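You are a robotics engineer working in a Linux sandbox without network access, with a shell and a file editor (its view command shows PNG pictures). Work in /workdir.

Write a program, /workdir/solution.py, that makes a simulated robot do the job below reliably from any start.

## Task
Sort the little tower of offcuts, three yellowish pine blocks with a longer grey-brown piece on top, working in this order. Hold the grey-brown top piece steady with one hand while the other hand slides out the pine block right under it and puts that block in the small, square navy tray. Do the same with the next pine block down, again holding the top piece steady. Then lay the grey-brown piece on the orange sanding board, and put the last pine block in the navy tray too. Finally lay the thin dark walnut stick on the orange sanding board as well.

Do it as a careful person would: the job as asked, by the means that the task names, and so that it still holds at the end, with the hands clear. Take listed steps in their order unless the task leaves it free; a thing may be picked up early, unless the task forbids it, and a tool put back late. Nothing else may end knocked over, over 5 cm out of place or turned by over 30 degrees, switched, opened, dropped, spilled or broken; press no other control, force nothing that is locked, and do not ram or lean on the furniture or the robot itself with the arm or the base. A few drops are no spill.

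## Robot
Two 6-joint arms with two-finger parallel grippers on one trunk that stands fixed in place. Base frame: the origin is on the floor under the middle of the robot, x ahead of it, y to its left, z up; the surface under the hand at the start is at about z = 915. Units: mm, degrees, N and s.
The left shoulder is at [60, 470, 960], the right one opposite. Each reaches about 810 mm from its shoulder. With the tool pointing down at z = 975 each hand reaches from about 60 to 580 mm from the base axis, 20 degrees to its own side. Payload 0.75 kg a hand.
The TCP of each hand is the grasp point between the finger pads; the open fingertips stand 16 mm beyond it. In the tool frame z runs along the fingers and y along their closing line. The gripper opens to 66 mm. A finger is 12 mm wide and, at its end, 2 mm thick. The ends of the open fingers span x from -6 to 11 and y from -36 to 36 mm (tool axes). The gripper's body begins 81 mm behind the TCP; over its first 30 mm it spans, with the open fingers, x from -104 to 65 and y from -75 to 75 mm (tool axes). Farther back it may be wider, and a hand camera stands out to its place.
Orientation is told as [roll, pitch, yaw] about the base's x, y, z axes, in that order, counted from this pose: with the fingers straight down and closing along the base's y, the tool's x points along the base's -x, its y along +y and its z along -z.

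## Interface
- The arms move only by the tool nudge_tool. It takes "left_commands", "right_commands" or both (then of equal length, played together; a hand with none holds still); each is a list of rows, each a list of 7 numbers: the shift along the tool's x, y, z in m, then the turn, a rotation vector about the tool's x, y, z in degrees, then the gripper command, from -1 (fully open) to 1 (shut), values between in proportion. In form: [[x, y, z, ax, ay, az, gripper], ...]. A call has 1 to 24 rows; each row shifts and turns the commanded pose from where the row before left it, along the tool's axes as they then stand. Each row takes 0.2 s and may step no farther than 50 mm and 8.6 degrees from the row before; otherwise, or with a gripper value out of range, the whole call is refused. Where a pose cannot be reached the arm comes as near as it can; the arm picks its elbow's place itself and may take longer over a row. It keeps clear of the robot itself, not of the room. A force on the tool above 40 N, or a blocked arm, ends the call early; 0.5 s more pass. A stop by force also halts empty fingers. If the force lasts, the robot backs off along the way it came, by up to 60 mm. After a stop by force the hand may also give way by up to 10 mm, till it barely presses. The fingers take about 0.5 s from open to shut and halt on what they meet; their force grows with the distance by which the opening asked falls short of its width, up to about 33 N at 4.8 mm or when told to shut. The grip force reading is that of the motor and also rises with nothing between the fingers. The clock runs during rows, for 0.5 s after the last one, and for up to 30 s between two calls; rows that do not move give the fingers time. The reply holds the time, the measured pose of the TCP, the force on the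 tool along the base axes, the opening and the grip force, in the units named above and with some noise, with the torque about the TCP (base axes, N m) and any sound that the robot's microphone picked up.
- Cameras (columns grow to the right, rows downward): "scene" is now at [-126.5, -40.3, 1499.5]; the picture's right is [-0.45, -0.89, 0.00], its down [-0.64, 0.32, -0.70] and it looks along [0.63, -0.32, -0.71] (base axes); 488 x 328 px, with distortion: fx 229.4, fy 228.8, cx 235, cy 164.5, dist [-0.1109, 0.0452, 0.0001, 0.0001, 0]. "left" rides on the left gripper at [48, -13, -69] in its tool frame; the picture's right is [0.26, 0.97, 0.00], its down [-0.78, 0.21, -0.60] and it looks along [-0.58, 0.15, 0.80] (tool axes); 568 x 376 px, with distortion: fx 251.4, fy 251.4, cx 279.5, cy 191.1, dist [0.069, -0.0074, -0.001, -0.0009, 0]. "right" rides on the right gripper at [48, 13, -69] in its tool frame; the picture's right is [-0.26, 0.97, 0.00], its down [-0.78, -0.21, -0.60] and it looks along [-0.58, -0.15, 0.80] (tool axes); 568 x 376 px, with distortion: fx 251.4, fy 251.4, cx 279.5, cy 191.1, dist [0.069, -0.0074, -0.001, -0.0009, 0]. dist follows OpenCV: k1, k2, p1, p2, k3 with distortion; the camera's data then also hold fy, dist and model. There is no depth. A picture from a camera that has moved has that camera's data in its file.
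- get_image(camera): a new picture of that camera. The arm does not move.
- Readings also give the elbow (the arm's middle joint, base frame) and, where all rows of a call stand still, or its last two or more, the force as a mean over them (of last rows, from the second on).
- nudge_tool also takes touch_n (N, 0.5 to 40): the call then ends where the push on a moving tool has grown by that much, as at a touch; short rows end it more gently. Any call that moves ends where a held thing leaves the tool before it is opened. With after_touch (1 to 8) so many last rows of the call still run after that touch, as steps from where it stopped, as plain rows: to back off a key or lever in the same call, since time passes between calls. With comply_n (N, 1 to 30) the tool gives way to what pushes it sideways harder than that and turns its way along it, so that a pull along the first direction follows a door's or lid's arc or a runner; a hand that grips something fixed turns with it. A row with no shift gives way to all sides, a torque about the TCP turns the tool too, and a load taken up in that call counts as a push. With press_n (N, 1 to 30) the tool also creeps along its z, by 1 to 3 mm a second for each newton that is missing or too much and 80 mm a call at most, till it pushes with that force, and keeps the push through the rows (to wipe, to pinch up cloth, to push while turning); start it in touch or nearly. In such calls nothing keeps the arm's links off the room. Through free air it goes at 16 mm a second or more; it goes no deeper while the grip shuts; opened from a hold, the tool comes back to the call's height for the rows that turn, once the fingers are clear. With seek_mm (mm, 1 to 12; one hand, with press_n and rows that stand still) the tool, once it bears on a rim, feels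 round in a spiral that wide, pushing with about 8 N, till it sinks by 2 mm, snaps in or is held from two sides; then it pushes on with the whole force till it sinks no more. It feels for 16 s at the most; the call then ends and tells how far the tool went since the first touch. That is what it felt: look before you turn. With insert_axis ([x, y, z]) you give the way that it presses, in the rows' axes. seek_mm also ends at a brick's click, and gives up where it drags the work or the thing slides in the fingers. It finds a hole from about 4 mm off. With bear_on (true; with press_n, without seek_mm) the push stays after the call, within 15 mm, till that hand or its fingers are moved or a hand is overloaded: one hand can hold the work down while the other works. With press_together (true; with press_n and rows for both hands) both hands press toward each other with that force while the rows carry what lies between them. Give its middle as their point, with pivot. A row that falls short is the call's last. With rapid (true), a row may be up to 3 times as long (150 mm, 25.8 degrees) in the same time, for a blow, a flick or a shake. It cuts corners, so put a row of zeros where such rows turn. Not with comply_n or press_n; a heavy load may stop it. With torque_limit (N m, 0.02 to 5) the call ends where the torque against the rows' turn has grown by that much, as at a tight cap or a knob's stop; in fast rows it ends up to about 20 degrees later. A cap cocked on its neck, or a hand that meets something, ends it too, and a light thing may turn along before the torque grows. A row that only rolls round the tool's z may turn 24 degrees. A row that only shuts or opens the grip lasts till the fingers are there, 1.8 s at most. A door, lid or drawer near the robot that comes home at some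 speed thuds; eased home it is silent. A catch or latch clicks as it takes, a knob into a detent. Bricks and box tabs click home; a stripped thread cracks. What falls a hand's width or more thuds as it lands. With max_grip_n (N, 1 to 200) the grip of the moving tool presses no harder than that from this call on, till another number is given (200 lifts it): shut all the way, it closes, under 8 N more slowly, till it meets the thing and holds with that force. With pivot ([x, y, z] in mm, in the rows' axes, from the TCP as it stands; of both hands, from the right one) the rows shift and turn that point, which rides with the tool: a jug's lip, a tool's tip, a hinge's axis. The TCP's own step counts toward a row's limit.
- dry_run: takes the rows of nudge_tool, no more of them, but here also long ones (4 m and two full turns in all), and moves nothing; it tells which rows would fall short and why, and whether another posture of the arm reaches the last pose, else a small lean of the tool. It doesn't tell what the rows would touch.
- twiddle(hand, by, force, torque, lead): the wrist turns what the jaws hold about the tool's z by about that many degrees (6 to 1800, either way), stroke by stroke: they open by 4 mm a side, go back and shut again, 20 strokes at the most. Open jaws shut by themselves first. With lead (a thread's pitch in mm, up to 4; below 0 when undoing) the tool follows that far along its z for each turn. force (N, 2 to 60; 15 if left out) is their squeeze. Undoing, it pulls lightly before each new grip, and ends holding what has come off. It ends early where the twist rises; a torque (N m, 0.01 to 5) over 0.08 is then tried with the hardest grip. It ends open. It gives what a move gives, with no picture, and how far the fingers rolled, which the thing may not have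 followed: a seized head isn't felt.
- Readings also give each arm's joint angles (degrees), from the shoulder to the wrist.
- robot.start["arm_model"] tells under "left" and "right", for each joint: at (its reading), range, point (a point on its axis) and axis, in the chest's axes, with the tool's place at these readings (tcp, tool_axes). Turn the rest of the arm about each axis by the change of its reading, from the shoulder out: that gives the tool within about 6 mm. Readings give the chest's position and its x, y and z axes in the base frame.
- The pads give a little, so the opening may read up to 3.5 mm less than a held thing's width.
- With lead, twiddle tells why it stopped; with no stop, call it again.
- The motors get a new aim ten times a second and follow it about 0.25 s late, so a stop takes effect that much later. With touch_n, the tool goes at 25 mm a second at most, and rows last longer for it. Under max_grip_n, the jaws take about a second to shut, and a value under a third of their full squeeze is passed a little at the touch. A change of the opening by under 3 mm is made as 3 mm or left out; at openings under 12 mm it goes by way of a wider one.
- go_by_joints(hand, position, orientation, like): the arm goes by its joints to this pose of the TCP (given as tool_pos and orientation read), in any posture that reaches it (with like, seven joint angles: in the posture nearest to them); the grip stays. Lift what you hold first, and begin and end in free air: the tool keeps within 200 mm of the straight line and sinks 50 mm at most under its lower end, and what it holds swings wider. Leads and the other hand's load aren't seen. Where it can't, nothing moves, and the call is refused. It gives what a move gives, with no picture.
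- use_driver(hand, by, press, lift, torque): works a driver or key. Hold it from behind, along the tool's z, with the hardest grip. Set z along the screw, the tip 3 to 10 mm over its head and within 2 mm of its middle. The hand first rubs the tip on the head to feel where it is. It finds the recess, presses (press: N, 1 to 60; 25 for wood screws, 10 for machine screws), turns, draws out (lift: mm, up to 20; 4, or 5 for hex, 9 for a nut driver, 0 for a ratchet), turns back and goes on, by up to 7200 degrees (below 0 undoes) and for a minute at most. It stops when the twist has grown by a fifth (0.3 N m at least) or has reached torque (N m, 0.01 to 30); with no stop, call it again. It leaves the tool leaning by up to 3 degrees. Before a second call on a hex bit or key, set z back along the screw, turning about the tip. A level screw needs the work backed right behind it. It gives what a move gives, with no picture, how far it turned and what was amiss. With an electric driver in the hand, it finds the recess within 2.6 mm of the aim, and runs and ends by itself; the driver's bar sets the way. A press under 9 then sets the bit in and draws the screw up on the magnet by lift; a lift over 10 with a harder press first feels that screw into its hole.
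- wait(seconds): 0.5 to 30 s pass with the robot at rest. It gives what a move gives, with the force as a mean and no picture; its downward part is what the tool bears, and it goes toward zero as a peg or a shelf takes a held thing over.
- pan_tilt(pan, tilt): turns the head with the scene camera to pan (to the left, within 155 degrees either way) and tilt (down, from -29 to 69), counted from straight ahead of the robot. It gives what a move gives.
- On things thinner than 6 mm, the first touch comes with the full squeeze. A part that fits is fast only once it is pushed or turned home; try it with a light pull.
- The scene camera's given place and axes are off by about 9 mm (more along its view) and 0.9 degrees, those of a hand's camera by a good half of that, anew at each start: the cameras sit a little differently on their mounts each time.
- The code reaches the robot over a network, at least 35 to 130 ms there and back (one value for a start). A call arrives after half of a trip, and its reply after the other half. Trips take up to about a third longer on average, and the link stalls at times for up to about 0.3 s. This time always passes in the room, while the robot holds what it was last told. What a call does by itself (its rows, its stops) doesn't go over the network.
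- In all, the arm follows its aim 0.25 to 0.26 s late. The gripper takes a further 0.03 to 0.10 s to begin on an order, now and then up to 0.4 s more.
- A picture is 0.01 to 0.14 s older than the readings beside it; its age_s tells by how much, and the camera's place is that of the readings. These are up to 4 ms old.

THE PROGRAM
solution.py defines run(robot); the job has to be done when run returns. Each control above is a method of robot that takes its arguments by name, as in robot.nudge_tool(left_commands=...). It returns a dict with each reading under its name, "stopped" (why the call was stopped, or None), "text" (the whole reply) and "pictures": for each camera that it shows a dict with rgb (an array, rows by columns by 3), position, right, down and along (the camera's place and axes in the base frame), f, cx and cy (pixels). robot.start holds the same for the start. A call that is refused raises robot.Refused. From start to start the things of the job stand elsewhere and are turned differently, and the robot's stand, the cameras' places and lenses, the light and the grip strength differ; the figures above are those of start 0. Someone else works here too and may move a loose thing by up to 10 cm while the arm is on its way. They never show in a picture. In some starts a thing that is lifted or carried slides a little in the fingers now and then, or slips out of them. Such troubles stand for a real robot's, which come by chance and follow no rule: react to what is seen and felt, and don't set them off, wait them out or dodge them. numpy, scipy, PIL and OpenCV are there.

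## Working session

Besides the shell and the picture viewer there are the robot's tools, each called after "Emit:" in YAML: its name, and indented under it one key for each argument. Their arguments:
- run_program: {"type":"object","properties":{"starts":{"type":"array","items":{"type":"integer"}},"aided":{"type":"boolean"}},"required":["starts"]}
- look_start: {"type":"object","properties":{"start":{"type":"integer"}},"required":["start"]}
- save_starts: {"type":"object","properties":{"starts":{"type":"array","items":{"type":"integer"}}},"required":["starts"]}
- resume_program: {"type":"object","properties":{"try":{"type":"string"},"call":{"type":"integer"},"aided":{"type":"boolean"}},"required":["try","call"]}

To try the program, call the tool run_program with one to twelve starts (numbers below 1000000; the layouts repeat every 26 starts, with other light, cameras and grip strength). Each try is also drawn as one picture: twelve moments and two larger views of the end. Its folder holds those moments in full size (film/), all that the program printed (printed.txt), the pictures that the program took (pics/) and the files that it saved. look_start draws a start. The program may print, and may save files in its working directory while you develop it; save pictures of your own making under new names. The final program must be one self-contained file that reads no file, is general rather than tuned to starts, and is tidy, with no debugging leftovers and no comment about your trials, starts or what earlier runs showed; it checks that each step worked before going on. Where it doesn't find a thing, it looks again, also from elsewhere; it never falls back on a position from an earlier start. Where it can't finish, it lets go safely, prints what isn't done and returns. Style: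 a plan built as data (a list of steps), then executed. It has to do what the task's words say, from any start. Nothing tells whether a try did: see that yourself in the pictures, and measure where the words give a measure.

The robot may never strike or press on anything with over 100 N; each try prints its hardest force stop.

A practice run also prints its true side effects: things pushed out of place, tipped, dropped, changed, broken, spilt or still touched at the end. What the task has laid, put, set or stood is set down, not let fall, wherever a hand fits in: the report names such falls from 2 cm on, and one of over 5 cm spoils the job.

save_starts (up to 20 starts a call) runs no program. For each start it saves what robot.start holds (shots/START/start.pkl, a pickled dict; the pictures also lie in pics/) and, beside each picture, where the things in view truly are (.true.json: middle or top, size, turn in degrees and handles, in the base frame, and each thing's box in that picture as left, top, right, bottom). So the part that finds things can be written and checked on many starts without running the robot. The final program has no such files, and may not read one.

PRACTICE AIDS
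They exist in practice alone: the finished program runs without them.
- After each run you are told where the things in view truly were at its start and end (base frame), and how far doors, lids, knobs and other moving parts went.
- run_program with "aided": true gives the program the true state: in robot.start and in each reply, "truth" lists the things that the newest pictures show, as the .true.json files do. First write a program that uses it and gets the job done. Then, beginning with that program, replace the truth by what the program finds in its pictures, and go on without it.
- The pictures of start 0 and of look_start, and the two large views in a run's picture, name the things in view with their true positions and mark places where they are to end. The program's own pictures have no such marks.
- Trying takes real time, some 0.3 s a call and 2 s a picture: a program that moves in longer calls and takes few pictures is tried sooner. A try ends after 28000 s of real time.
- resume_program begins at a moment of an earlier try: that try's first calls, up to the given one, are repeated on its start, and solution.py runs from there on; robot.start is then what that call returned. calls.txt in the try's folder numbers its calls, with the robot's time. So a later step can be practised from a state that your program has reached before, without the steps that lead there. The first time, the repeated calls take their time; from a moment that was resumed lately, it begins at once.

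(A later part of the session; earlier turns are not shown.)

```bash
cd /workdir; cat dev/p7_plan.py dev/p8_job.py
```

```text
# ------------------------------------------------- choosing grips and places

AMPLE = 8.0
RELEASE_GAP = 9


def best_of(options, worth):
    """Of (cost, option) pairs, the best figure of worth less cost, and its option. Worth ends at AMPLE."""
    best = (-np.inf, None)
    for cost, option in sorted(options, key=lambda pair: pair[0]):
        if AMPLE - cost <= best[0]:
            break
        best = max(best, (min(worth(option), AMPLE) - cost, option), key=lambda pair: pair[0])
    return best


def grip_pose(thing, turned, dip, along, low):
    """A hand's pose in a thing's frame, the fingertips `along` past its middle and `low` above its underside."""
    axes = tool_axes(0, dip)
    return flat_pose(0, 0, 0, turned) @ pose([along, 0, low - thing.size[2] / 2] - axes @ TIP_LOW, axes)


class Planner(World):
    """Chooses poses by their worth: roughly the millimetres that they have to spare."""

    def worth(self, hand, T, opening, skip=()):
        ease = 0.8 * hand.spare(hand.reading(T)) - 3
        return ease * 10 if ease < 0 else min(ease, self.clearance(hand, T, opening, skip))

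    def spots(self, hand, thing, host):
        """Where a thing could rest on a host, as (cost, (pose with x along the hand's heading, drop))."""
        on_it = [t for t in self.pile(host)[1:] if t is not thing]
        reach = host.place - hand.shoulder
        straight = np.degrees(np.arctan2(reach[1], reach[0]))
        if host is self.tray:
            floor = max([host.place[2] + TrayShape.FLOOR] + [t.corners[:, 2].max() for t in on_it])
            middle, lane, price = (on_it[-1] if on_it else host).place, 0, 0.12
            choices = itertools.product(range(-66, 67, 6), (-6, -3, 0, 3, 6), (-5, 0, 5), (0, 5, 10))
        else:
            floor = host.place[2] + host.size[2] / 2
            middle, lane, price = host.place, -35 if on_it else 28, 0.04
            choices = itertools.product(range(-60, 61, 15), range(-45, 16, 15), range(-56, 57, 14), (0,))
        for swing, forward, side, drop in choices:
            at = flat_pose(*middle[:2], floor + thing.size[2] / 2, straight + swing) @ pose((forward, side, 0))
            yield 0.015 * abs(swing) + price * np.hypot(forward, side - lane) + 0.45 * drop, (at, drop)

    def margin(self, thing, T, host):
        """How well a thing at T would lie within its host's bounds, and apart from what else is there."""
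        corners = apply(inverse(host.pose) @ T, thing.shape.points)
        if host is self.tray:
            return host.shape.within(corners).min() + 2
        apart = [t.shape.clearance(apply(inverse(t.pose) @ T, thing.shape.skin(15))).min() - 10
                 for t in self.pile(host)[1:] if t is not thing]
        return min([(host.size[:2] / 2 - np.abs(corners[:, :2])).min() - 10] + apart)

    def choose_spot(self, hand, thing, grip, host, good_enough=-np.inf):
        """The best place for a thing held by `grip`: its worth, the hand's pose at rest there, and the drop."""
        facing = flat_pose(0, 0, 0, 0 if ahead(grip)[0] > 0 else 180)
        skip = [thing] + ([host] if host is self.board else self.pile(host)[1:])
        known = [good_enough]

        def worth(option):
            cost, at, drop = option
            at = shifted(at @ facing, (0, 0, drop))
            figure = self.margin(thing, at, host)
            if figure - cost > known[0]:
                figure = min(figure, self.worth(hand, at @ grip, thing.size[1] + RELEASE_GAP, skip))
                known[0] = max(known[0], min(figure, AMPLE) - cost)
            return figure

        options = [(cost, (cost, *spot)) for cost, spot in self.spots(hand, thing, host) if AMPLE - cost > good_enough]
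        figure, option = best_of(options, worth)
        return (figure, option[1] @ facing @ grip, option[2]) if option else (figure, None, None)

    def choose_grip(self, hand, thing, host, dips, alongs, low):
        """The grip and opening that serve best both to pick a thing up and to put it on its host."""
        def pick_worth(grip):
            openings = [(0.06 * (FULL_OPENING - w), w) for w in (FULL_OPENING, thing.size[1] + 22, thing.size[1] + 13)]
            return best_of(openings, lambda w: self.worth(hand, thing.pose @ grip, w, self.pile(thing)))

        best = (-np.inf, None)
        for cost, grip in sorted(((0.05 * abs(dip - dips[0]) + 0.06 * abs(along - alongs[0]),
                                   grip_pose(thing, turned, dip, along, low))
                                  for dip in dips for along in alongs for turned in (0, 180)), key=lambda pair: pair[0]):
            figure = pick_worth(grip)[0]
            if figure - cost > best[0]:
                figure = min(figure, self.choose_spot(hand, thing, grip, host, best[0] + cost)[0])
                best = max(best, (figure - cost, grip), key=lambda pair: pair[0])
        if best[0] < -15:
            raise Trouble(f"no grip takes the {thing.name} to the {host.name}")
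        return best[1], pick_worth(best[1])[1]

    def end_grip(self, block, dips, eagerness, lowest):
        """The left hand's grip on the end of a block in the tower that best misses what is above and below.

        Returns it with the room that it has. `eagerness` is what each millimetre farther in is worth,
        and `lowest` is the least height of the fingertips above the block's underside.
        """
        profile = np.vstack([np.linspace(a, b, 30) for a, b in ((KNEE, TIP_LOW), (TIP_LOW, TIP_HIGH),
                                                                (TIP_HIGH, ROOT_HIGH))]) * [1, 0, 1]
        shifts = np.mgrid[-6:40:0.7, 0:1, lowest:12:0.7].reshape(3, -1).T
        neighbours = [t for t in {self.grey, *self.pile(block)} if t is not block]
        options = []
        for dip in dips:
            grip = grip_pose(block, 0, dip, -block.size[0] / 2, 0)
            points = apply(grip, profile) + shifts[:, None]
            rooms = [-block.shape.clearance(points).min(axis=1), np.full(len(shifts), 5.0)]
            rooms += [t.shape.clearance(apply(inverse(t.pose) @ block.pose, points)).min(axis=1) for t in neighbours]
            camera = apply(block.pose @ grip @ MOUNTS["left"], CAMERA_CASE.points)[:, 2].min()
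            room = np.min(rooms + [camera + shifts[:, 2] - BENCH - 3], axis=0)
            best = np.argmax(room + eagerness * shifts[:, 0])
            options.append((room[best], shifted(grip, shifts[best])))
        room, grip = max(options, key=lambda pair: pair[0])
        return grip, room

# -------------------------------------------------------------------- skills

LOOKOUTS = {side: [pose((x, y * sign, 1070), tool_axes(-20 * sign, 90)) for x, y in ((420, 200), (470, 120), (370, 280))]
            for side, sign in (("left", 1), ("right", -1))}
NIP_OPENING, NIP_DIPS, NIP_PULL = 46, (25, 28, 31), 32
ADRIFT = (2.5, 2.5, 2, 1, 1.5, 2)
SLID = (4, 2.5, 0, 0, 0, 4)


class Job(Planner):
    """The skills that the plan is made of. Each ends with a check, and raises Trouble if that fails."""

    def grips(self, thing):
        """The dips, places along it and fingertip height from which a thing's grip is chosen."""
        if thing is self.grey:
            return (50, 45, 55, 40), (-30,), 1
        if thing is self.stick:
            return (60, 65, 55, 70, 50, 75, 45, 80), (0,), 2
        return (60, 65, 55, 70, 50, 45), (0, 10, 20), 3

    def hover(self, hand, thing, aim, offset, loose=None):
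        """Goes to an offset from the pose that `aim` chooses, and looks; again if the thing lay elsewhere."""
        for _ in range(4):
            before = thing.pose
            hand.travel(backed(aim(), *offset))
            self.look(hand, thing, loose)
            distance, angle = gap(before, thing.pose)
            if distance < 20 and angle < 12:
                return
        raise Trouble(f"the {thing.name} does not stay put")

    def close_in(self, hand, thing, grip, offsets, within, loose=None):
        """Brings the hand to a grip by way of some offsets, looking at each, until it is seen to be there."""
        for offset in offsets + [(0, 0)] * 4:
            before = thing.pose
            hand.arrive(backed(thing.pose @ grip, *offset), 2.0 if any(offset) else 0.7 * within)
            self.look(hand, thing, loose)
            if gap(before, thing.pose)[0] > 12:
                raise Trouble(f"the {thing.name} has moved")
            distance, angle = gap(hand.here, thing.pose @ grip)
            if not any(offset) and distance < within and angle < 2.0:
                return
        if distance > 2 * within:
            raise Trouble(f"the {hand.side} hand does not get to the {thing.name}")

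    def clasp(self, hand, thing):
        hand.fingers(0)
        if not -4.5 < hand.width - thing.size[1] < 2.5:
            raise Trouble(f"the {hand.side} hand closed to {hand.width} mm, which is not the {thing.name}")
        hand.take(thing, thing.pose)

    def release(self, hand, host, underside):
        """Opens the fingers a little from a thing that now lies flat at the given height."""
        thing = hand.held
        thing.put_at(flat_pose(*thing.place[:2], underside + thing.size[2] / 2, yaw_of(thing.pose)), host)
        hand.held = None
        self.loosen(thing, 0, (3, 3, 3))
        if host is self.tray:
            self.loosen(host, 1, (2, 2, 1))
        hand.fingers(thing.size[1] + RELEASE_GAP)

    def carry(self, hand, T, step=4.0):
        """Moves the held thing straight to the pose T."""
        hand.move(T @ inverse(hand.in_hand), step, free=False)

    def pick(self, hand, thing, host):
        def choose():
            return self.choose_grip(hand, thing, host, *self.grips(thing))

        hand.fingers(FULL_OPENING)
        self.hover(hand, thing, lambda: thing.pose @ choose()[0], (45, 65))
        grip, opening = choose()
        hand.fingers(opening)
        self.close_in(hand, thing, grip, [(15, 25)], 1.6)
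        self.clasp(hand, thing)

    def lay(self, hand, host):
        thing = hand.held

        def choose():
            worth, goal, drop = self.choose_spot(hand, thing, inverse(hand.in_hand), host)
            if worth < -15:
                raise Trouble(f"the {thing.name} does not fit on the {host.name} as it is held")
            return goal, drop

        rise = max(t.corners[:, 2].max() for t in self.pile(host)) - BENCH
        over = (0, rise + 15)
        self.hover(hand, host, lambda: choose()[0], (85, rise + 40, 45 if hand is self.left else -45))
        goal, drop = choose()
        spot = inverse(host.pose) @ goal @ hand.in_hand
        hand.arrive(backed(goal, *over), 2, 3)
        before = host.pose
        self.look(hand, host)
        if gap(before, host.pose)[0] > 12:
            raise Trouble(f"the {host.name} has moved")
        goal = host.pose @ spot @ inverse(hand.in_hand)
        hand.arrive(backed(goal, *over), 1.5, 4)
        hand.arrive(backed(goal, 0, drop + 10), 2, 3)
        hand.touch_down(goal, 5 - 1.2 * drop)
        self.release(hand, host, (host.pose @ spot)[2, 3] - thing.size[2] / 2)
        hand.move(backed(hand.here, *over), 8)
        hand.fingers(FULL_OPENING)
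        hand.arrive(backed(hand.here, 40, 30), 4)
        fit = self.look(hand, host, {thing: (5, 5, 2, 3, 3, 5)})
        if fit.quality[thing] < 0.4:
            raise Trouble(f"the {thing.name} is not seen on the {host.name}")

    # The steps of the plan.

    def get_ready(self):
        for hand in (self.left, self.right):
            hand.calibrate(LOOKOUTS[hand.side])
            hand.travel(PARKED[hand.side])
        self.survey([self.bottom, self.tray, self.board, self.stick])

    def make_room(self):
        hand = self.left
        for thing, back in ((self.bottom, 110), (self.tray, 90)):
            def lookout():
                way = thing.place - hand.shoulder
                return pose([*thing.place[:2], BENCH + 120], tool_axes(np.degrees(np.arctan2(way[1], way[0])), 55))
            self.hover(hand, thing, lookout, (back, 0))
        hand.travel(PARKED["left"])

    def steady(self, thing):
        hand = self.right
        if hand.held is not thing:
            self.pick(hand, thing, self.board)
            self.hold = thing.pose @ pose((7, 0, 5), turn("y", 2.5))
            self.carry(hand, shifted(thing.pose, (0, 0, 4)), 2)
        for _ in range(3):
            hand.arrive(self.hold @ inverse(hand.in_hand))
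            self.look(hand, self.bottom)
            if gap(thing.pose, self.hold)[0] < 1.5:
                break

    def slide_out(self, block):
        hand, loose = self.left, {self.grey: ADRIFT}
        underside = block.corners[:, 2].min()

        def nip():
            return self.end_grip(block, NIP_DIPS, 0, -10)[0]

        def pulled(by):
            return flat_pose(*self.bottom.place[:2], underside + block.size[2] / 2, yaw_of(self.bottom.pose)) @ pose((-by, 0, 0))

        hand.fingers(NIP_OPENING)
        self.hover(hand, block, lambda: block.pose @ nip(), (55, 65), loose)
        self.close_in(hand, block, nip(), [(18, 18)], 1.2, loose)
        self.clasp(hand, block)
        self.carry(hand, shifted(block.pose, (0, 0, 2.5)), 2)
        self.carry(hand, shifted(pulled(NIP_PULL), (0, 0, 2.5)))
        self.carry(hand, pulled(NIP_PULL), 2)
        self.release(hand, self.bottom, underside)
        hand.fingers(NIP_OPENING + 4)
        loose[block] = SLID
        hand.move(backed(hand.here, 18, 14), 6)
        self.look(hand, block, loose)
        grip = self.end_grip(block, (50,), 0.12, 1)[0]
        hand.move(backed(block.pose @ grip, 30, 25))
        self.close_in(hand, block, grip, [(14, 14)], 1.5, loose)
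        self.clasp(hand, block)
        clear = 56 + block.size[0] / 2
        self.carry(hand, shifted(block.pose, (0, 0, 2.5)), 2)
        self.carry(hand, shifted(pulled(clear), (0, 0, 2.5)), 6)
        self.look(hand, self.bottom, {self.grey: ADRIFT})
        down = shifted(pulled(clear), (0, 0, BENCH - underside))
        hand.touch_down(down @ inverse(hand.in_hand), 5)
        self.release(hand, None, BENCH)
        hand.fingers(NIP_OPENING + 4)
        hand.move(backed(hand.here, 25, 40), 8)

    def put(self, hand, thing, host):
        if hand.held is not thing:
            self.pick(hand, thing, host)
        hand.move(backed(hand.here, 5, 15), 5, free=False)
        hand.move(backed(hand.here, 25, 35), 10)
        self.lay(hand, host)

    def park(self, hand):
        hand.travel(PARKED[hand.side])


# ---------------------------------------------------------------------- plan


def plan(job):
    """The steps in their order: what each is to achieve, its skill, and the skill's arguments."""
    left, right = job.left, job.right
    return [
        ("find the things", job.get_ready, ()),
        ("make room beside the tower", job.make_room, ()),
        ("hold the grey-brown piece", job.steady, (job.grey,)),
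        ("slide out the top pine block", job.slide_out, (job.top,)),
        ("put the top pine block in the tray", job.put, (left, job.top, job.tray)),
        ("keep hold of the grey-brown piece", job.steady, (job.grey,)),
        ("slide out the middle pine block", job.slide_out, (job.middle,)),
        ("put the middle pine block in the tray", job.put, (left, job.middle, job.tray)),
        ("take the left hand aside", job.park, (left,)),
        ("lay the grey-brown piece on the board", job.put, (right, job.grey, job.board)),
        ("take the right hand aside", job.park, (right,)),
        ("put the bottom pine block in the tray", job.put, (left, job.bottom, job.tray)),
        ("take the left hand away", job.park, (left,)),
        ("lay the walnut stick on the board", job.put, (right, job.stick, job.board)),
        ("take the right hand away", job.park, (right,)),
    ]


def run(robot):
    job = Job(robot)
    steps = plan(job)
    for number, (purpose, skill, arguments) in enumerate(steps):
        try:
            skill(*arguments)
        except Trouble as trouble:
            print(f"Stopped, because {trouble}. Not done:", "; ".join(step[0] for step in steps[number:]))
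            return
    print("The job is done.")
```

```bash
cd /workdir; cat dev/debug.py dev/ed.py dev/replay.py sh.py; ./build.sh
```

```text
# ---- development only
import os as _os, pickle as _pk, time as _tm, traceback as _tb
np.set_printoptions(precision=1, suppress=True, linewidth=200)
_S = dict(f=None, job=None, calls=0, pics=0, truth=[], pic=None, rec=[], depth=0)
def _log(*a):
    if _S['f'] is None: _S['f'] = open('log.txt', 'w')
    j = _S['job']
    print('[%d %.0fs]' % (_S['calls'], j.link.readings['time'] if j else 0), *a, file=_S['f'], flush=True)
def _ps(T):
    a = ahead(T)
    return '%s h%.1f d%.1f r%.1f' % (T[:3, 3], np.degrees(np.arctan2(a[1], a[0])), np.degrees(np.arcsin(-T[2, 2])), np.degrees(np.arcsin(T[2, 1])))
_do = Link.do
def _do2(self, control, **k):
    why = _do(self, control, **k); _S['calls'] += 1
    if why: _log('STOP', control, why, '|', self.readings.get('text', '')[:0])
    for key in self.readings:
        if 'sound' in key or 'heard' in key: _log('SOUND', key, self.readings[key])
    side = k.get('hand') or ('left' if 'left_commands' in k else 'right' if 'right_commands' in k else None)
    if side:
        h = getattr(_S['job'], side)
        if h.aim is not None: _S.setdefault('j', []).append(dict(call=_S['calls'], side=side, q=h.joints(h.read), aim=h.joints(h.aim), way=h.way.copy(), learned=h.learned.copy(), rows=len(k.get(side + '_commands', [])), held=bool(h.held), both={s: self.readings[s + '_joint angles'] for s in ('left', 'right')}))
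        if _S.get('g') is None: _S['g'] = open('moves.txt', 'w')
        print(_S['calls'], self.readings['time'], side, control, len(k.get(side + '_commands', [])), _ps(h.here), 'aim-read', None if h.aim is None else h.aim[:3, 3] - h.read[:3, 3], 'w', h.width, 'F', self.readings[side + '_contact_force'], file=_S['g'], flush=True)
    return why
Link.do = _do2
def _pic2(self, camera):
    r = self.robot.get_image(camera=camera); _S['calls'] += 1; _S['pics'] += 1
    _S['truth'] = r.get('truth', []); _S['pic'] = r['pictures'][camera]
    return r['pictures'][camera]
Link.picture = _pic2
def _true(th):
    name = {'grey': 'grey offcut', 'pine': 'pine offcut', 'orange': 'orange sanding board', 'walnut': 'short walnut trim', 'navy': 'small navy tray'}[th.colour]
    for t in _S['truth']:
        if t['name'] == name and 'centre' in t and (th.colour != 'pine' or sorted(np.round(t['size'])) == sorted(th.size)):
            p = np.array(t.get('centre', t.get('top')), float)
            return p, t.get('yaw', np.nan)
def _errs(things):
    out = []
    for th in things:
        t = _true(th)
        if t is not None and (th.host or th).rest is not None:
            out.append('%s%s y%.1f' % (th.name[:3], th.place - t[0], wrap(yaw_of(th.pose) - t[1], 180)))
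    return ' '.join(out)
def _draw(fit, text):
    v = fit.view
    im = (255 * (v.rgb.clip(0, 255) / 255.) ** 0.7).astype('uint8')[:, :, ::-1].copy()
    im = cv2.resize(im, None, fx=1.5, fy=1.5, interpolation=cv2.INTER_CUBIC)
    try:
        sk, pr = fit.sketch(5)
        if len(sk.points):
            px = pr(fit.change[None])[0]; off, st = v.edges(px, sk.normals, 2)
            for p, g in zip(px, (np.abs(off) < 1.3) & (st > .4)):
                cv2.circle(im, (int((p[0] + .5) * 1.5), int((p[1] + .5) * 1.5)), 1, (0, 255, 0) if g else (0, 0, 255), -1)
    except Exception as e: text += ' ERR'
    cv2.putText(im, '%d %s %.2f' % (_S['calls'], text, fit.overall), (4, 22), 0, 0.8, (0, 255, 255), 2)
    _S['n'] = _S.get('n', 0) + 1
    cv2.imwrite('fit_%03d_%03d.jpg' % (_S['calls'], _S['n']), im, [cv2.IMWRITE_JPEG_QUALITY, 88])
_run = Fit.run
def _run2(self, *a, **k):
    _run(self, *a, **k); _S['fits'] = _S.get('fits', []) + [self]
    return self
Fit.run = _run2
def _state(j):
    return copy.deepcopy(dict(things={t.name: (t.rest, t.host and t.host.name, t.holder and t.holder.side, t.size) for t in j.things},
                hands={h.side: (h.mount, h.flaws, h.last_posture, h.held and h.held.name) for h in (j.left, j.right)}, head=(j.head.flaws, j.head.posture, j.head.last_posture),
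                readings={k: v for k, v in j.link.readings.items() if k.startswith(('left_', 'right_'))}, doubt=j.doubt))
_look = World.look
def _look2(self, hand, thing, loose=None, *a, **k):
    before, st, t0 = hand.here, _state(self), _tm.process_time(); _S['fits'] = []
    fit = None
    try:
        fit = _look(self, hand, thing, loose, *a, **k)
        return fit
    finally:
        _S['rec'].append(dict(call=_S['calls'], state=st, side=hand.side, thing=thing.name, loose={t.name: s for t, s in (loose or {}).items()}, pic={k: v for k, v in _S['pic'].items() if k != 'rgb'}, truth=_S['truth']))
        f = fit or (_S['fits'][-1] if _S['fits'] else None)
        if f:
            _log(' look', hand.side[0], thing.name, 'FAILED' if fit is None else '', 'n%d q%.2f s%.0f' % (len(_S['fits']), f.overall, f.surprise), ' '.join('%s%.2f/%d' % (t.name[:3], q, f.shown[t]) for t, q in f.quality.items()),
                 'corr %.1f %.1f' % gap(before, hand.here), '| err', _errs(list(dict.fromkeys([next(iter(g)) for g in f.groups] + ([hand.held] if hand.held else [])))))
            _draw(f, hand.side[0] + ' ' + thing.name)
World.look = _look2
_lah = World.look_at_held
def _lah2(self, hand, view):
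    before, held = hand.in_hand.copy(), hand.held; n = len(_S.get('fits', []))
    try: return _lah(self, hand, view)
    finally:
        if hand.held:
            d = inverse(before) @ hand.in_hand
            _log('   held', held.name, ['%.2f' % f.overall for f in _S['fits'][n:]], 'moved', d[:3, 3], rotvec(d[:3, :3]), 'w', hand.width)
World.look_at_held = _lah2
def _wrap(cls, name, after=None):
    old = getattr(cls, name)
    def new(self, *a, **k):
        words = [getattr(x, 'name', getattr(x, 'side', '')) for x in a]
        if after is None: _log('==', name, *words)
        try: r = old(self, *a, **k)
        except Trouble as e:
            if not getattr(e, 'told', 0): _log('TROUBLE in', name, *words, ':', e); e.told = 1
            raise
        if after: _log(' ', name, *words, after(self, r, *a))
        return r
    setattr(cls, name, new)
for _n in ('get_ready', 'make_room', 'steady', 'slide_out', 'put', 'pick', 'lay', 'park', 'recover', 'find', 'push_tray', 'check', 'give_up'):
    if hasattr(Job, _n): _wrap(Job, _n)
_wrap(World, 'survey', lambda s, r, *a: _errs(s.things))
_wrap(Hand, 'calibrate', lambda s, r, *a: (s.side, s.mount[:3, 3] - MOUNTS[s.side][:3, 3]))
_wrap(Hand, 'touch_down', lambda s, r, goal, b: 'above goal %s beyond %.1f' % (s.here[:3, 3] - goal[:3, 3], b))
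_wrap(Job, 'clasp', lambda s, r, h, t: 'w %.1f hand %s' % (h.width, _ps(h.here)))
_wrap(Job, 'close_in', lambda s, r, h, t, g, *a: 'off %s %s' % (h.here[:3, 3] - (t.pose @ g)[:3, 3], rotvec(h.here[:3, :3] @ (t.pose @ g)[:3, :3].T)))
_wrap(Planner, 'end_grip', lambda s, r, *a: 'room %.1f %s' % (r[1], _ps(r[0])))
_wrap(Planner, 'choose_grip', lambda s, r, h, t, *a: 'open %.0f %s' % (r[1], _ps(t.pose @ r[0])))
_cs = Planner.choose_spot
def _cs2(self, hand, thing, grip, host, good_enough=None):
    if good_enough is not None: return _cs(self, hand, thing, grip, host, good_enough)
    r = _cs(self, hand, thing, grip, host); _log('  spot worth %.1f' % r[0], None if r[1] is None else _ps(r[1]), 'drop', r[2]); return r
Planner.choose_spot = _cs2
_init = World.__init__
def _init2(self, robot):
    _init(self, robot); _S['job'] = self
World.__init__ = _init2
_main = run
def run(robot):
    try: _main(robot)
    except Exception:
        _log(_tb.format_exc()); raise
    finally:
        _log('END pics', _S['pics']); _pk.dump(_S['rec'], open('rec.pkl', 'wb')); _pk.dump(_S.get('j'), open('joints.pkl', 'wb'))
def sub(f,a,b):
    f='/workdir/dev/'+{'1':'p1_geom','2':'p2_arm','3':'p3_shapes','4':'p4_view','5':'p5_hand','6':'p6_world','7':'p7_plan','8':'p8_job','9':'p9_steps','d':'debug'}[str(f)]+'.py'
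    s=open(f).read(); assert s.count(a)==1,(f,a,s.count(a)); open(f,'w').write(s.replace(a,b))
exec(open('/workdir/dev/ld.py').read())
import json
from PIL import Image
class Rb:
    start={s+k:v for s in('left','right') for k,v in(('_tool_pos',[0,0,0]),('_orientation',[0,0,0]),('_width',66))}
def recs(run):
    d=glob.glob('/workdir/runs/%s*'%run); assert len(d)==1,d
    out=pickle.load(open(d[0]+'/rec.pkl','rb'))
    for r in out: r['dir']=d[0]
    return out
def rgb_of(d,call):
    calls=[int(l.split()[0]) for l in open(d+'/calls.txt') if 'get_image' in l]
    files=sorted((f for f in glob.glob(d+'/pics/*.png') if not os.path.basename(f).startswith('000')),key=lambda f:int(os.path.basename(f).split('_')[0]))
    assert len(calls)==len(files),(len(calls),len(files))
    return np.array(Image.open(files[calls.index(call)]).convert('RGB'))
def restore(r):
    j=Job(Rb()); by={t.name:t for t in j.things}; st=r['state']
    st=copy.deepcopy(st); j.link.readings=dict(st['readings']); j.doubt=st['doubt']
    for n,(rest,host,holder,size) in st['things'].items():
        t=by[n]; t.rest,t.host,t.holder=rest,by.get(host),holder and getattr(j,holder)
        if (size!=t.size).any(): t.size=size;t.shape=block(size)
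    for s,(mount,flaws,at,held) in st['hands'].items():
        h=getattr(j,s); h.mount,h.flaws,h.last_posture,h.held=mount,flaws,at,by.get(held)
    j.head.flaws,j.head.posture,j.head.last_posture=st['head']
    pic=dict(r['pic']); pic['rgb']=rgb_of(r['dir'],r['call'])
    j.link.picture=lambda cam:pic
    return j,getattr(j,r['side']),by[r['thing']],{by[n]:s for n,s in r['loose'].items()}
def rec(run,call): return [r for r in recs(run) if r['call']==call][0]
FULL=(0,0,568,376)
import sys,glob,cv2,numpy as np
sys.path.insert(0,'/workdir/dev');from sheet import sheet
run=glob.glob('/workdir/runs/%s*'%sys.argv[1]);assert len(run)==1,run
fs=[f for c in sys.argv[2:] for f in sorted(glob.glob(run[0]+'/fit_%03d_*.jpg'%int(c)))]
cols=1 if len(fs)==1 else 2 if len(fs)<=4 else 3
sheet([cv2.imread(f) for f in fs],cols,'/workdir/v/s.png',{1:1,2:0.8,3:0.6}[cols])
1620 solution.py
```

Emit:
run_program:
  starts: [1,2,7,8]
  aided: true

```text
start 1: the program ran to its end; ended at 378 s after 259 calls; force stops 0; side effects: none; picture: runs/012_start1/film.png
truly, at the start (base frame, mm): grey offcut middle [370.0, 50.0, 966.0], turned -90.0 degrees; pine offcut middle [370.0, 50.0, 951.0], turned -90.0 degrees; small navy tray top [518.0, 129.0, 918.0], turned -167.0 degrees; pine offcut middle [370.0, 50.0, 934.0], turned -90.0 degrees; orange sanding board middle [557.0, -156.0, 924.0], turned -14.0 degrees; pine offcut middle [370.0, 50.0, 921.0], turned -90.0 degrees; short walnut trim middle [394.0, -275.0, 920.0], turned 43.0 degrees; small navy tray middle [518.0, 129.0, 942.0], turned -167.0 degrees; thin side template middle [410.0, 392.0, 919.0], turned -94.0 degrees
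truly, at the end (base frame, mm): grey offcut middle [533.0, -143.0, 939.0], turned -119.0 degrees; pine offcut middle [524.0, 127.0, 928.0], turned 12.0 degrees; small navy tray top [519.0, 127.0, 918.0], turned -166.0 degrees; pine offcut middle [524.0, 127.0, 944.0], turned -43.0 degrees; orange sanding board middle [557.0, -156.0, 924.0], turned -14.0 degrees; pine offcut middle [523.0, 128.0, 958.0], turned -37.0 degrees; short walnut trim middle [394.0, -275.0, 920.0], turned 43.0 degrees; thin side template middle [410.0, 392.0, 919.0], turned -94.0 degrees; timber block middle [690.0, -400.0, 1065.0], turned -90.0 degrees; small navy tray middle [519.0, 127.0, 942.0], turned -166.0 degrees
truly, parts that move: nailer safety nose slides from 0 (shut) to 6 (open) mm: -0 at the start, -0 to -0 on the way, -0 at the end; pack three release button slides from 0 (shut) to 4 (open) mm: -0 at the start, -0 to -0 on the way, -0 at the end; drill chuck turns from 0 (shut) to 360 (open) degrees: 0 at the start, 0 to 0 on the way, 0 at the end; drill trigger slides from 0 (shut) to 8 (open) mm: -0 at the start, -0 to -0 on the way, -0 at the end; pack two release button slides from 0 (shut) to 4 (open) mm: -0 at the start, -0 to -0 on the way, -0 at the end; nailer trigger slides from 0 (shut) to 7 (open) mm: -0 at the start, -0 to -0 on the way, -0 at the end
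Stopped, because the right camera does not show the walnut stick where it should be. Not done: lay the walnut stick on the board; take the right hand away

start 2: the program ran to its end; ended at 453 s after 276 calls; force stops 0; side effects: none; picture: runs/012_start2/film.png
truly, at the start (base frame, mm): grey offcut middle [420.0, 0.0, 966.0], turned -90.0 degrees; pine offcut middle [420.0, 0.0, 951.0], turned -90.0 degrees; small navy tray top [579.0, 60.0, 918.0], turned 1.0 degrees; pine offcut middle [420.0, 0.0, 934.0], turned -90.0 degrees; orange sanding board middle [670.0, -190.0, 924.0], turned -20.0 degrees; pine offcut middle [420.0, 0.0, 921.0], turned -90.0 degrees; short walnut trim middle [453.0, -205.0, 920.0], turned -78.0 degrees; drill chuck middle [472.0, 592.0, 1100.0], turned to 0.0 degrees (shut 0.0, open 360.0); router switch middle [347.0, 732.0, 1023.0], slid to 0.0 (shut 0.0, open 12.0); trim router middle [400.0, 726.0, 1071.0], turned -78.0 degrees; thin side template middle [460.0, 342.0, 919.0], turned -94.0 degrees; cordless drill middle [551.0, 634.0, 1048.0], turned 28.0 degrees; pack two release button middle [513.0, 614.0, 948.0], slid to -0.0 (shut 0.0, open 4.0); battery pack middle [400.0, 726.0, 940.0], turned -78.0 degrees; battery pack middle [560.0, 639.0, 940.0], turned 28.0 degrees; brad nailer middle [709.0, 539.0, 1072.0], turned 115.0 degrees
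truly, at the end (base frame, mm): grey offcut middle [642.0, -183.0, 939.0], turned -111.0 degrees; pine offcut middle [581.0, 66.0, 928.0], turned -1.0 degrees; small navy tray top [579.0, 60.0, 918.0], turned 1.0 degrees; pine offcut middle [577.0, 58.0, 944.0], turned -63.0 degrees; orange sanding board middle [670.0, -190.0, 924.0], turned -20.0 degrees; pine offcut middle [577.0, 58.0, 958.0], turned -38.0 degrees; short walnut trim middle [453.0, -205.0, 920.0], turned -78.0 degrees; drill chuck middle [472.0, 592.0, 1100.0], turned to 0.0 degrees (shut 0.0, open 360.0); thin side template middle [460.0, 342.0, 919.0], turned -94.0 degrees; timber block middle [741.0, -450.0, 1065.0], turned -91.0 degrees; small navy tray middle [579.0, 60.0, 942.0], turned 1.0 degrees; trim router middle [400.0, 726.0, 1071.0], turned -78.0 degrees; pack two release button middle [513.0, 614.0, 948.0], slid to -0.0 (shut 0.0, open 4.0); cordless drill middle [551.0, 634.0, 1048.0], turned 28.0 degrees; battery pack middle [400.0, 726.0, 940.0], turned -78.0 degrees
truly, parts that move: drill chuck turns from 0 (shut) to 360 (open) degrees: 0 at the start, 0 to 0 on the way, 0 at the end; router switch slides from 0 (shut) to 12 (open) mm: 0 at the start, 0 to 0 on the way, 0 at the end; pack two release button slides from 0 (shut) to 4 (open) mm: -0 at the start, -0 to -0 on the way, -0 at the end; drill trigger slides from 0 (shut) to 8 (open) mm: -0 at the start, -0 to -0 on the way, -0 at the end; nailer safety nose slides from 0 (shut) to 6 (open) mm: -0 at the start, -0 to -0 on the way, -0 at the end; nailer trigger slides from 0 (shut) to 7 (open) mm: -0 at the start, -0 to -0 on the way, -0 at the end; pack three release button slides from 0 (shut) to 4 (open) mm: -0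 at the start, -0 to -0 on the way, -0 at the end
Stopped, because the right arm was stopped: right hand out of reach, approached as far as the arm can. Not done: lay the walnut stick on the board; take the right hand away

start 7: the program ran to its end; ended at 455 s after 306 calls; force stops 1, the hardest at 40 N; side effects: none; picture: runs/012_start7/film.png
truly, at the start (base frame, mm): grey offcut middle [420.0, 100.0, 966.0], turned -90.0 degrees; pine offcut middle [420.0, 100.0, 951.0], turned -90.0 degrees; small navy tray top [593.0, 174.0, 918.0], turned -165.0 degrees; pine offcut middle [420.0, 100.0, 934.0], turned -90.0 degrees; orange sanding board middle [623.0, -55.0, 924.0], turned 90.0 degrees; pine offcut middle [420.0, 100.0, 921.0], turned -90.0 degrees; short walnut trim middle [357.0, -180.0, 920.0], turned 130.0 degrees; small navy tray middle [593.0, 174.0, 942.0], turned -165.0 degrees; thin side template middle [460.0, 442.0, 919.0], turned -94.0 degrees
truly, at the end (base frame, mm): grey offcut middle [619.0, -42.0, 939.0], turned -159.0 degrees; pine offcut middle [596.0, 174.0, 928.0], turned 12.0 degrees; small navy tray top [593.0, 175.0, 918.0], turned -165.0 degrees; pine offcut middle [595.0, 174.0, 944.0], turned -42.0 degrees; orange sanding board middle [623.0, -55.0, 924.0], turned 90.0 degrees; pine offcut middle [595.0, 175.0, 958.0], turned -30.0 degrees; short walnut trim middle [653.0, -86.0, 938.0], turned -159.0 degrees; timber block middle [740.0, -350.0, 1065.0], turned -90.0 degrees; small navy tray middle [593.0, 175.0, 942.0], turned -165.0 degrees; blue parts tray middle [920.0, 0.0, 954.0], turned -90.0 degrees; thin side template middle [460.0, 442.0, 919.0], turned -94.0 degrees
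truly, parts that move: drill chuck turns from 0 (shut) to 360 (open) degrees: 0 at the start, 0 to 0 on the way, 0 at the end; nailer safety nose slides from 0 (shut) to 6 (open) mm: -0 at the start, -0 to -0 on the way, -0 at the end; pack three release button slides from 0 (shut) to 4 (open) mm: -0 at the start, -0 to -0 on the way, -0 at the end; nailer trigger slides from 0 (shut) to 7 (open) mm: -0 at the start, -0 to -0 on the way, -0 at the end
Stopped, because the right arm was stopped: stopped in row 4 (right hand): the force on the tool passed its limit at 40 N (the readings are from after the stop); the commanded pose is now the measured one. Not done: lay the walnut stick on the board; take the right hand away

start 8: the program ran to its end; ended at 499 s after 330 calls; force stops 0; side effects: none; picture: runs/012_start8/film.png
truly, at the start (base frame, mm): grey offcut middle [420.0, 0.0, 966.0], turned -90.0 degrees; pine offcut middle [420.0, 0.0, 951.0], turned -90.0 degrees; small navy tray top [582.0, 37.0, 918.0], turned -1.0 degrees; pine offcut middle [420.0, 0.0, 934.0], turned -90.0 degrees; orange sanding board middle [694.0, -203.0, 924.0], turned 81.0 degrees; pine offcut middle [420.0, 0.0, 921.0], turned -90.0 degrees; short walnut trim middle [333.0, -225.0, 920.0], turned -81.0 degrees; small navy tray middle [582.0, 37.0, 942.0], turned -1.0 degrees; thin side template middle [460.0, 342.0, 919.0], turned -94.0 degrees
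truly, at the end (base frame, mm): grey offcut middle [697.0, -173.0, 939.0], turned 172.0 degrees; pine offcut middle [588.0, 39.0, 928.0], turned -4.0 degrees; pine offcut middle [583.0, 37.0, 944.0], turned -15.0 degrees; orange sanding board middle [694.0, -203.0, 924.0], turned 81.0 degrees; pine offcut middle [584.0, 38.0, 958.0], turned -39.0 degrees; short walnut trim middle [693.0, -245.0, 938.0], turned 8.0 degrees; thin side template middle [460.0, 342.0, 919.0], turned -94.0 degrees; pack two release button middle [513.0, 614.0, 948.0], slid to -0.0 (shut 0.0, open 4.0); cordless drill middle [551.0, 634.0, 1048.0], turned 28.0 degrees
truly, parts that move: drill chuck turns from 0 (shut) to 360 (open) degrees: 0 at the start, 0 to 0 on the way, 0 at the end; drill trigger slides from 0 (shut) to 8 (open) mm: -0 at the start, -0 to -0 on the way, -0 at the end; pack two release button slides from 0 (shut) to 4 (open) mm: -0 at the start, -0 to -0 on the way, -0 at the end; nailer safety nose slides from 0 (shut) to 6 (open) mm: -0 at the start, -0 to -0 on the way, -0 at the end; pack three release button slides from 0 (shut) to 4 (open) mm: -0 at the start, -0 to -0 on the way, -0 at the end; nailer trigger slides from 0 (shut) to 7 (open) mm: -0 at the start, -0 to -0 on the way, -0 at the end
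The job is done.
```

```bash
cd /workdir; for s in 1 2 7; do echo == $s; grep -v "end_grip" runs/012_start$s/log.txt | tail -n 14 | cut -c1-220; done; grep survey runs/012_*/log.txt
```

```text
== 1
[231 338s]    held bottom pine block ['0.63', '0.63'] moved [0. 0. 0.] [0. 0. 0.] w 29.0
[231 338s]  look l navy tray  n3 q0.98 s2 nav0.98/101 corr 1.8 0.2 | err nav[ 1.7 -1.6  0.5] y-0.1 bot[ 2.8 -2.7 -1.5] y-0.3
[237 346s]   touch_down   above goal [ 1.1 -0.8 -1.4] beyond 5.0
[243 355s]  look l navy tray  n1 q0.89 s0 nav0.87/134 bot0.96/37 corr 0.5 0.1 | err nav[ 2.  -2.1  0.5] y-0.1 bot[ 1.5 -2.3 -0.5] y0.7
[243 355s] == park left
[245 360s] == put right walnut stick sanding board
[245 360s] == pick right walnut stick sanding board
[246 362s]   choose_grip right walnut stick sanding board    open 66 [ 396.1 -282.3  935. ] h43.3 d60.0 r0.0
[250 368s]  look r walnut stick  n1 q0.96 s1 wal0.96/96 corr 0.8 0.1 | err wal[ 1.9 -4.5  0. ] y-0.6
[250 368s]   choose_grip right walnut stick sanding board    open 66 [ 395.3 -280.1  935. ] h42.4 d60.0 r0.0
[254 372s]  look r walnut stick  n1 q0.99 s1 wal0.99/111 corr 0.7 0.1 | err wal[ 1.7 -4.4  0. ] y-0.5
[259 377s]  look r walnut stick FAILED n2 q0.38 s2 wal0.38/165 corr 0.2 0.0 | err wal[ 1.7 -4.4  0. ] y-0.5
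[259 377s] TROUBLE in close_in right walnut stick    : the right camera does not show the walnut stick where it should be
[259 377s] END pics 48
== 2
[258 412s]    held bottom pine block ['0.72'] moved [-0.1 -0.1  0.6] [ 0.1 -0.   0.1] w 28.9
[258 412s]  look l navy tray  n2 q0.79 s0 nav0.79/55 corr 1.7 0.2 | err nav[ 3.7 -4.   0.5] y0.5 bot[ 3.5 -3.  -0.2] y-0.1
[258 412s]   spot worth 8.0 [578.1  56.3 970.4] h-38.5 d54.8 r-0.1 drop 0
[261 417s]    held bottom pine block ['0.67', '0.66'] moved [0. 0. 0.] [0. 0. 0.] w 28.9
[261 417s]  look l navy tray  n3 q0.98 s1 nav0.98/85 corr 1.1 0.2 | err nav[ 3.6 -3.7  0.5] y0.5 bot[ 5.4 -4.3  0.6] y-0.4
[266 425s]   touch_down   above goal [ 1.9 -1.6  1.4] beyond 5.0
[272 434s]  look l navy tray  n1 q0.97 s1 nav0.99/112 bot0.93/58 corr 0.6 0.0 | err nav[ 3.2 -3.5  0.5] y0.5 bot[ 4.7 -4.8 -2.4] y0.1
[272 434s] == park left
[274 441s] == put right walnut stick sanding board
[274 441s] == pick right walnut stick sanding board
[275 442s]   choose_grip right walnut stick sanding board    open 66 [ 460.2 -203.   934.2] h-76.9 d45.0 r0.0
[276 453s] STOP nudge_tool right hand out of reach, approached as far as the arm can | 
[276 453s] TROUBLE in pick right walnut stick sanding board : the right arm was stopped: right hand out of reach, approached as far as the arm can
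[276 453s] END pics 48
== 7
[287 423s]  look r walnut stick  n5 q0.58 s1 wal0.58/163 corr 0.6 0.3 | err wal[-4.2 -2.   0. ] y-0.6
[287 423s]   close_in right walnut stick    off [-0.2 -0.7 -1.1] [-0.2  0.1  0.1]
[288 426s]   clasp right walnut stick w 11.0 hand [ 349.3 -178.5  933.1] h-50.4 d44.9 r-0.1
[290 429s] == lay right sanding board
[290 429s]   spot worth 7.1 [643.6 -93.4 951.1] h21.4 d44.9 r0.0 drop 0
[294 436s]    held walnut stick ['0.39', '0.44'] moved [0. 0. 0.] [0. 0. 0.] w 11.0
[294 436s]  look r sanding board  n3 q0.91 s0 san0.91/142 corr 0.4 0.2 | err san[-4.3 -3.2  0. ] y89.3 wal[-5.5 -2.8  1.2] y0.2
[294 436s]   spot worth 7.1 [643.4 -93.6 951.1] h21.4 d44.9 r0.0 drop 0
[297 441s]    held walnut stick ['0.50', '0.44'] moved [0. 0. 0.] [0. 0. 0.] w 11.0
[297 441s]  look r sanding board  n3 q0.99 s0 san0.99/69 corr 0.3 0.0 | err san[-4.3 -3.2  0. ] y89.3 wal[-4.1 -3.2  1.1] y0.7
[302 449s]   touch_down   above goal [0.7 1.6 2.1] beyond 5.0
[306 455s] STOP nudge_tool stopped in row 4 (right hand): the force on the tool passed its limit at 40 N (the readings are from after the stop); the commanded pose is now the measured one | 
[306 455s] TROUBLE in lay right sanding board : the right arm was stopped: stopped in row 4 (right hand): the force on the tool passed its limit at 40 N (the readings are from after the stop); the commanded pose is now t
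[306 455s] END pics 53
runs/012_start1/log.txt:[10 13s]   survey  bot[ 1.9 10.2  0. ] y-0.0 mid[ 1.9 10.2  0.5] y-0.0 top[ 1.9 10.2  0. ] y-0.0 gre[ 1.9 10.2  0. ] y-0.0 san[4.  8.6 0. ] y-89.6 wal[2.4 6.3 0. ] y0.3
runs/012_start2/log.txt:[10 11s]   survey  bot[-7.7  7.3  0. ] y1.5 mid[-7.7  7.3  0.5] y1.5 top[-7.7  7.3  0. ] y1.5 gre[-7.7  7.3  0. ] y1.5 san[-1.8 10.9  0. ] y-88.5 wal[-3.2  6.5  0. ] y1.2
runs/012_start7/log.txt:[10 12s]   survey  bot[-0.5 -2.5  0. ] y-0.4 mid[-0.5 -2.5  0.5] y-0.4 top[-0.5 -2.5  0. ] y-0.4 gre[-0.5 -2.5  0. ] y-0.4 san[ 0.4 -3.8  0. ] y89.2 wal[-2.2 -1.7  0. ] y-0.4
runs/012_start8/log.txt:[10 12s]   survey  bot[7.3 2.4 0. ] y-1.0 mid[7.3 2.4 0.5] y-1.0 top[7.3 2.4 0. ] y-1.0 gre[7.3 2.4 0. ] y-1.0 san[4.7 0.5 0. ] y-89.8 wal[3.6 1.6 0. ] y-0.9
```

View /workdir/runs/012_start8/film.png

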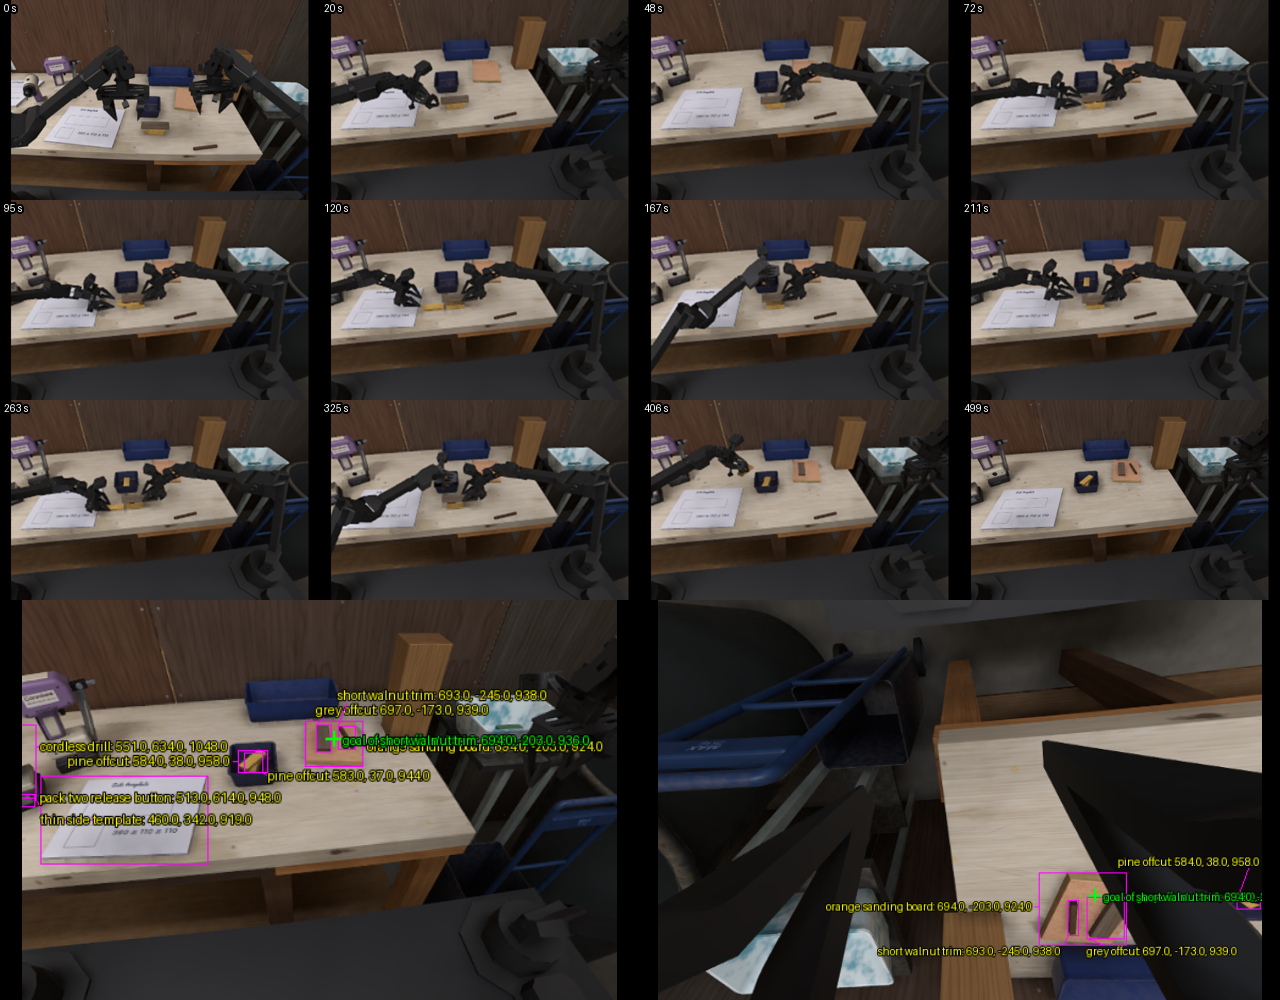

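```bash
cd /workdir; tail -n 9 runs/012_start7/moves.txt | cut -c1-200; tail -n 4 runs/012_start2/moves.txt | cut -c1-200;  tail -n 3 runs/012_start2/calls.txt | cut -c1-300; python sh.py 012_start1 250 254 259
```

```text
298 442.8 right nudge_tool 1 [644.6 -94.1 997.9] h21.7 d44.7 r0.0 aim-read [-0.6  0.9 25.4] w 11.0 F [-18.6, -13.9, -8.8]
299 444.8 right nudge_tool 7 [643.2 -92.4 959.1] h21.5 d44.7 r-0.2 aim-read [-0.2  2.3  9.2] w 11.0 F [-13.9, -12.6, -0.7]
300 445.6 right nudge_tool 1 [643.3 -92.1 959. ] h21.5 d44.7 r-0.0 aim-read [ 0.8  1.  27. ] w 11.0 F [18.8, 14.6, 3.9]
301 447.7 right nudge_tool 8 [643.8 -92.  952. ] h21.7 d44.5 r0.1 aim-read [ 1.5 -1.6  2.5] w 11.0 F [-1.5, 0.3, 8.0]
302 448.6 right nudge_tool 1 [644.2 -92.  953.3] h21.5 d44.4 r0.1 aim-read [ 0.7  1.5 25.5] w 11.0 F [12.0, 7.8, 1.8]
303 449.9 right nudge_tool 3 [644.1 -92.  953.8] h21.5 d44.4 r0.3 aim-read [ 0.8  1.6 25. ] w 20.9 F [-8.2, -6.3, -3.2]
304 452.1 right nudge_tool 8 [643.8 -90.6 998.8] h21.9 d44.0 r0.4 aim-read [ 1.4 -0.3 13. ] w 20.9 F [-12.5, -8.3, -1.5]
305 453.6 right nudge_tool 3 [644.9 -92.4 998.7] h21.4 d44.2 r-0.0 aim-read [ 0.3  1.5 13. ] w 65.8 F [-24.5, -18.9, -5.5]
306 454.8 right nudge_tool 9 [ 641.   -94.7 1008.5] h21.1 d43.6 r0.2 aim-read [-36.9 -12.3  56.2] w 65.8 F [-25.7, -20.2, -7.6]
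273 440.2 left nudge_tool 24 [ 229.7  399.8 1181.2] h-19.7 d89.8 r-0.2 aim-read [-4.7  2.6  3.2] w 65.9 F [7.9, -5.7, 9.0]
274 441.1 left nudge_tool 1 [ 229.4  400.  1181.2] h-19.7 d89.7 r-0.2 aim-read [-1.   0.7  4.5] w 65.9 F [-2.8, -1.3, -7.5]
275 442.3 right nudge_tool 3 [ 200.2 -452.2 1178.5] h9.0 d89.8 r-0.2 aim-read [-0.6 -0.2  2.9] w 65.9 F [0.4, 0.2, -0.2]
276 452.6 right nudge_tool 21 [ 454.9 -247.9 1103.2] h-60.8 d55.3 r-15.0 aim-read [ -7.6  88.  -78.7] w 65.9 F [-17.6, -17.7, -11.9]
274 441.1 s nudge_tool
275 442.3 s nudge_tool
276 452.6 s nudge_tool
```

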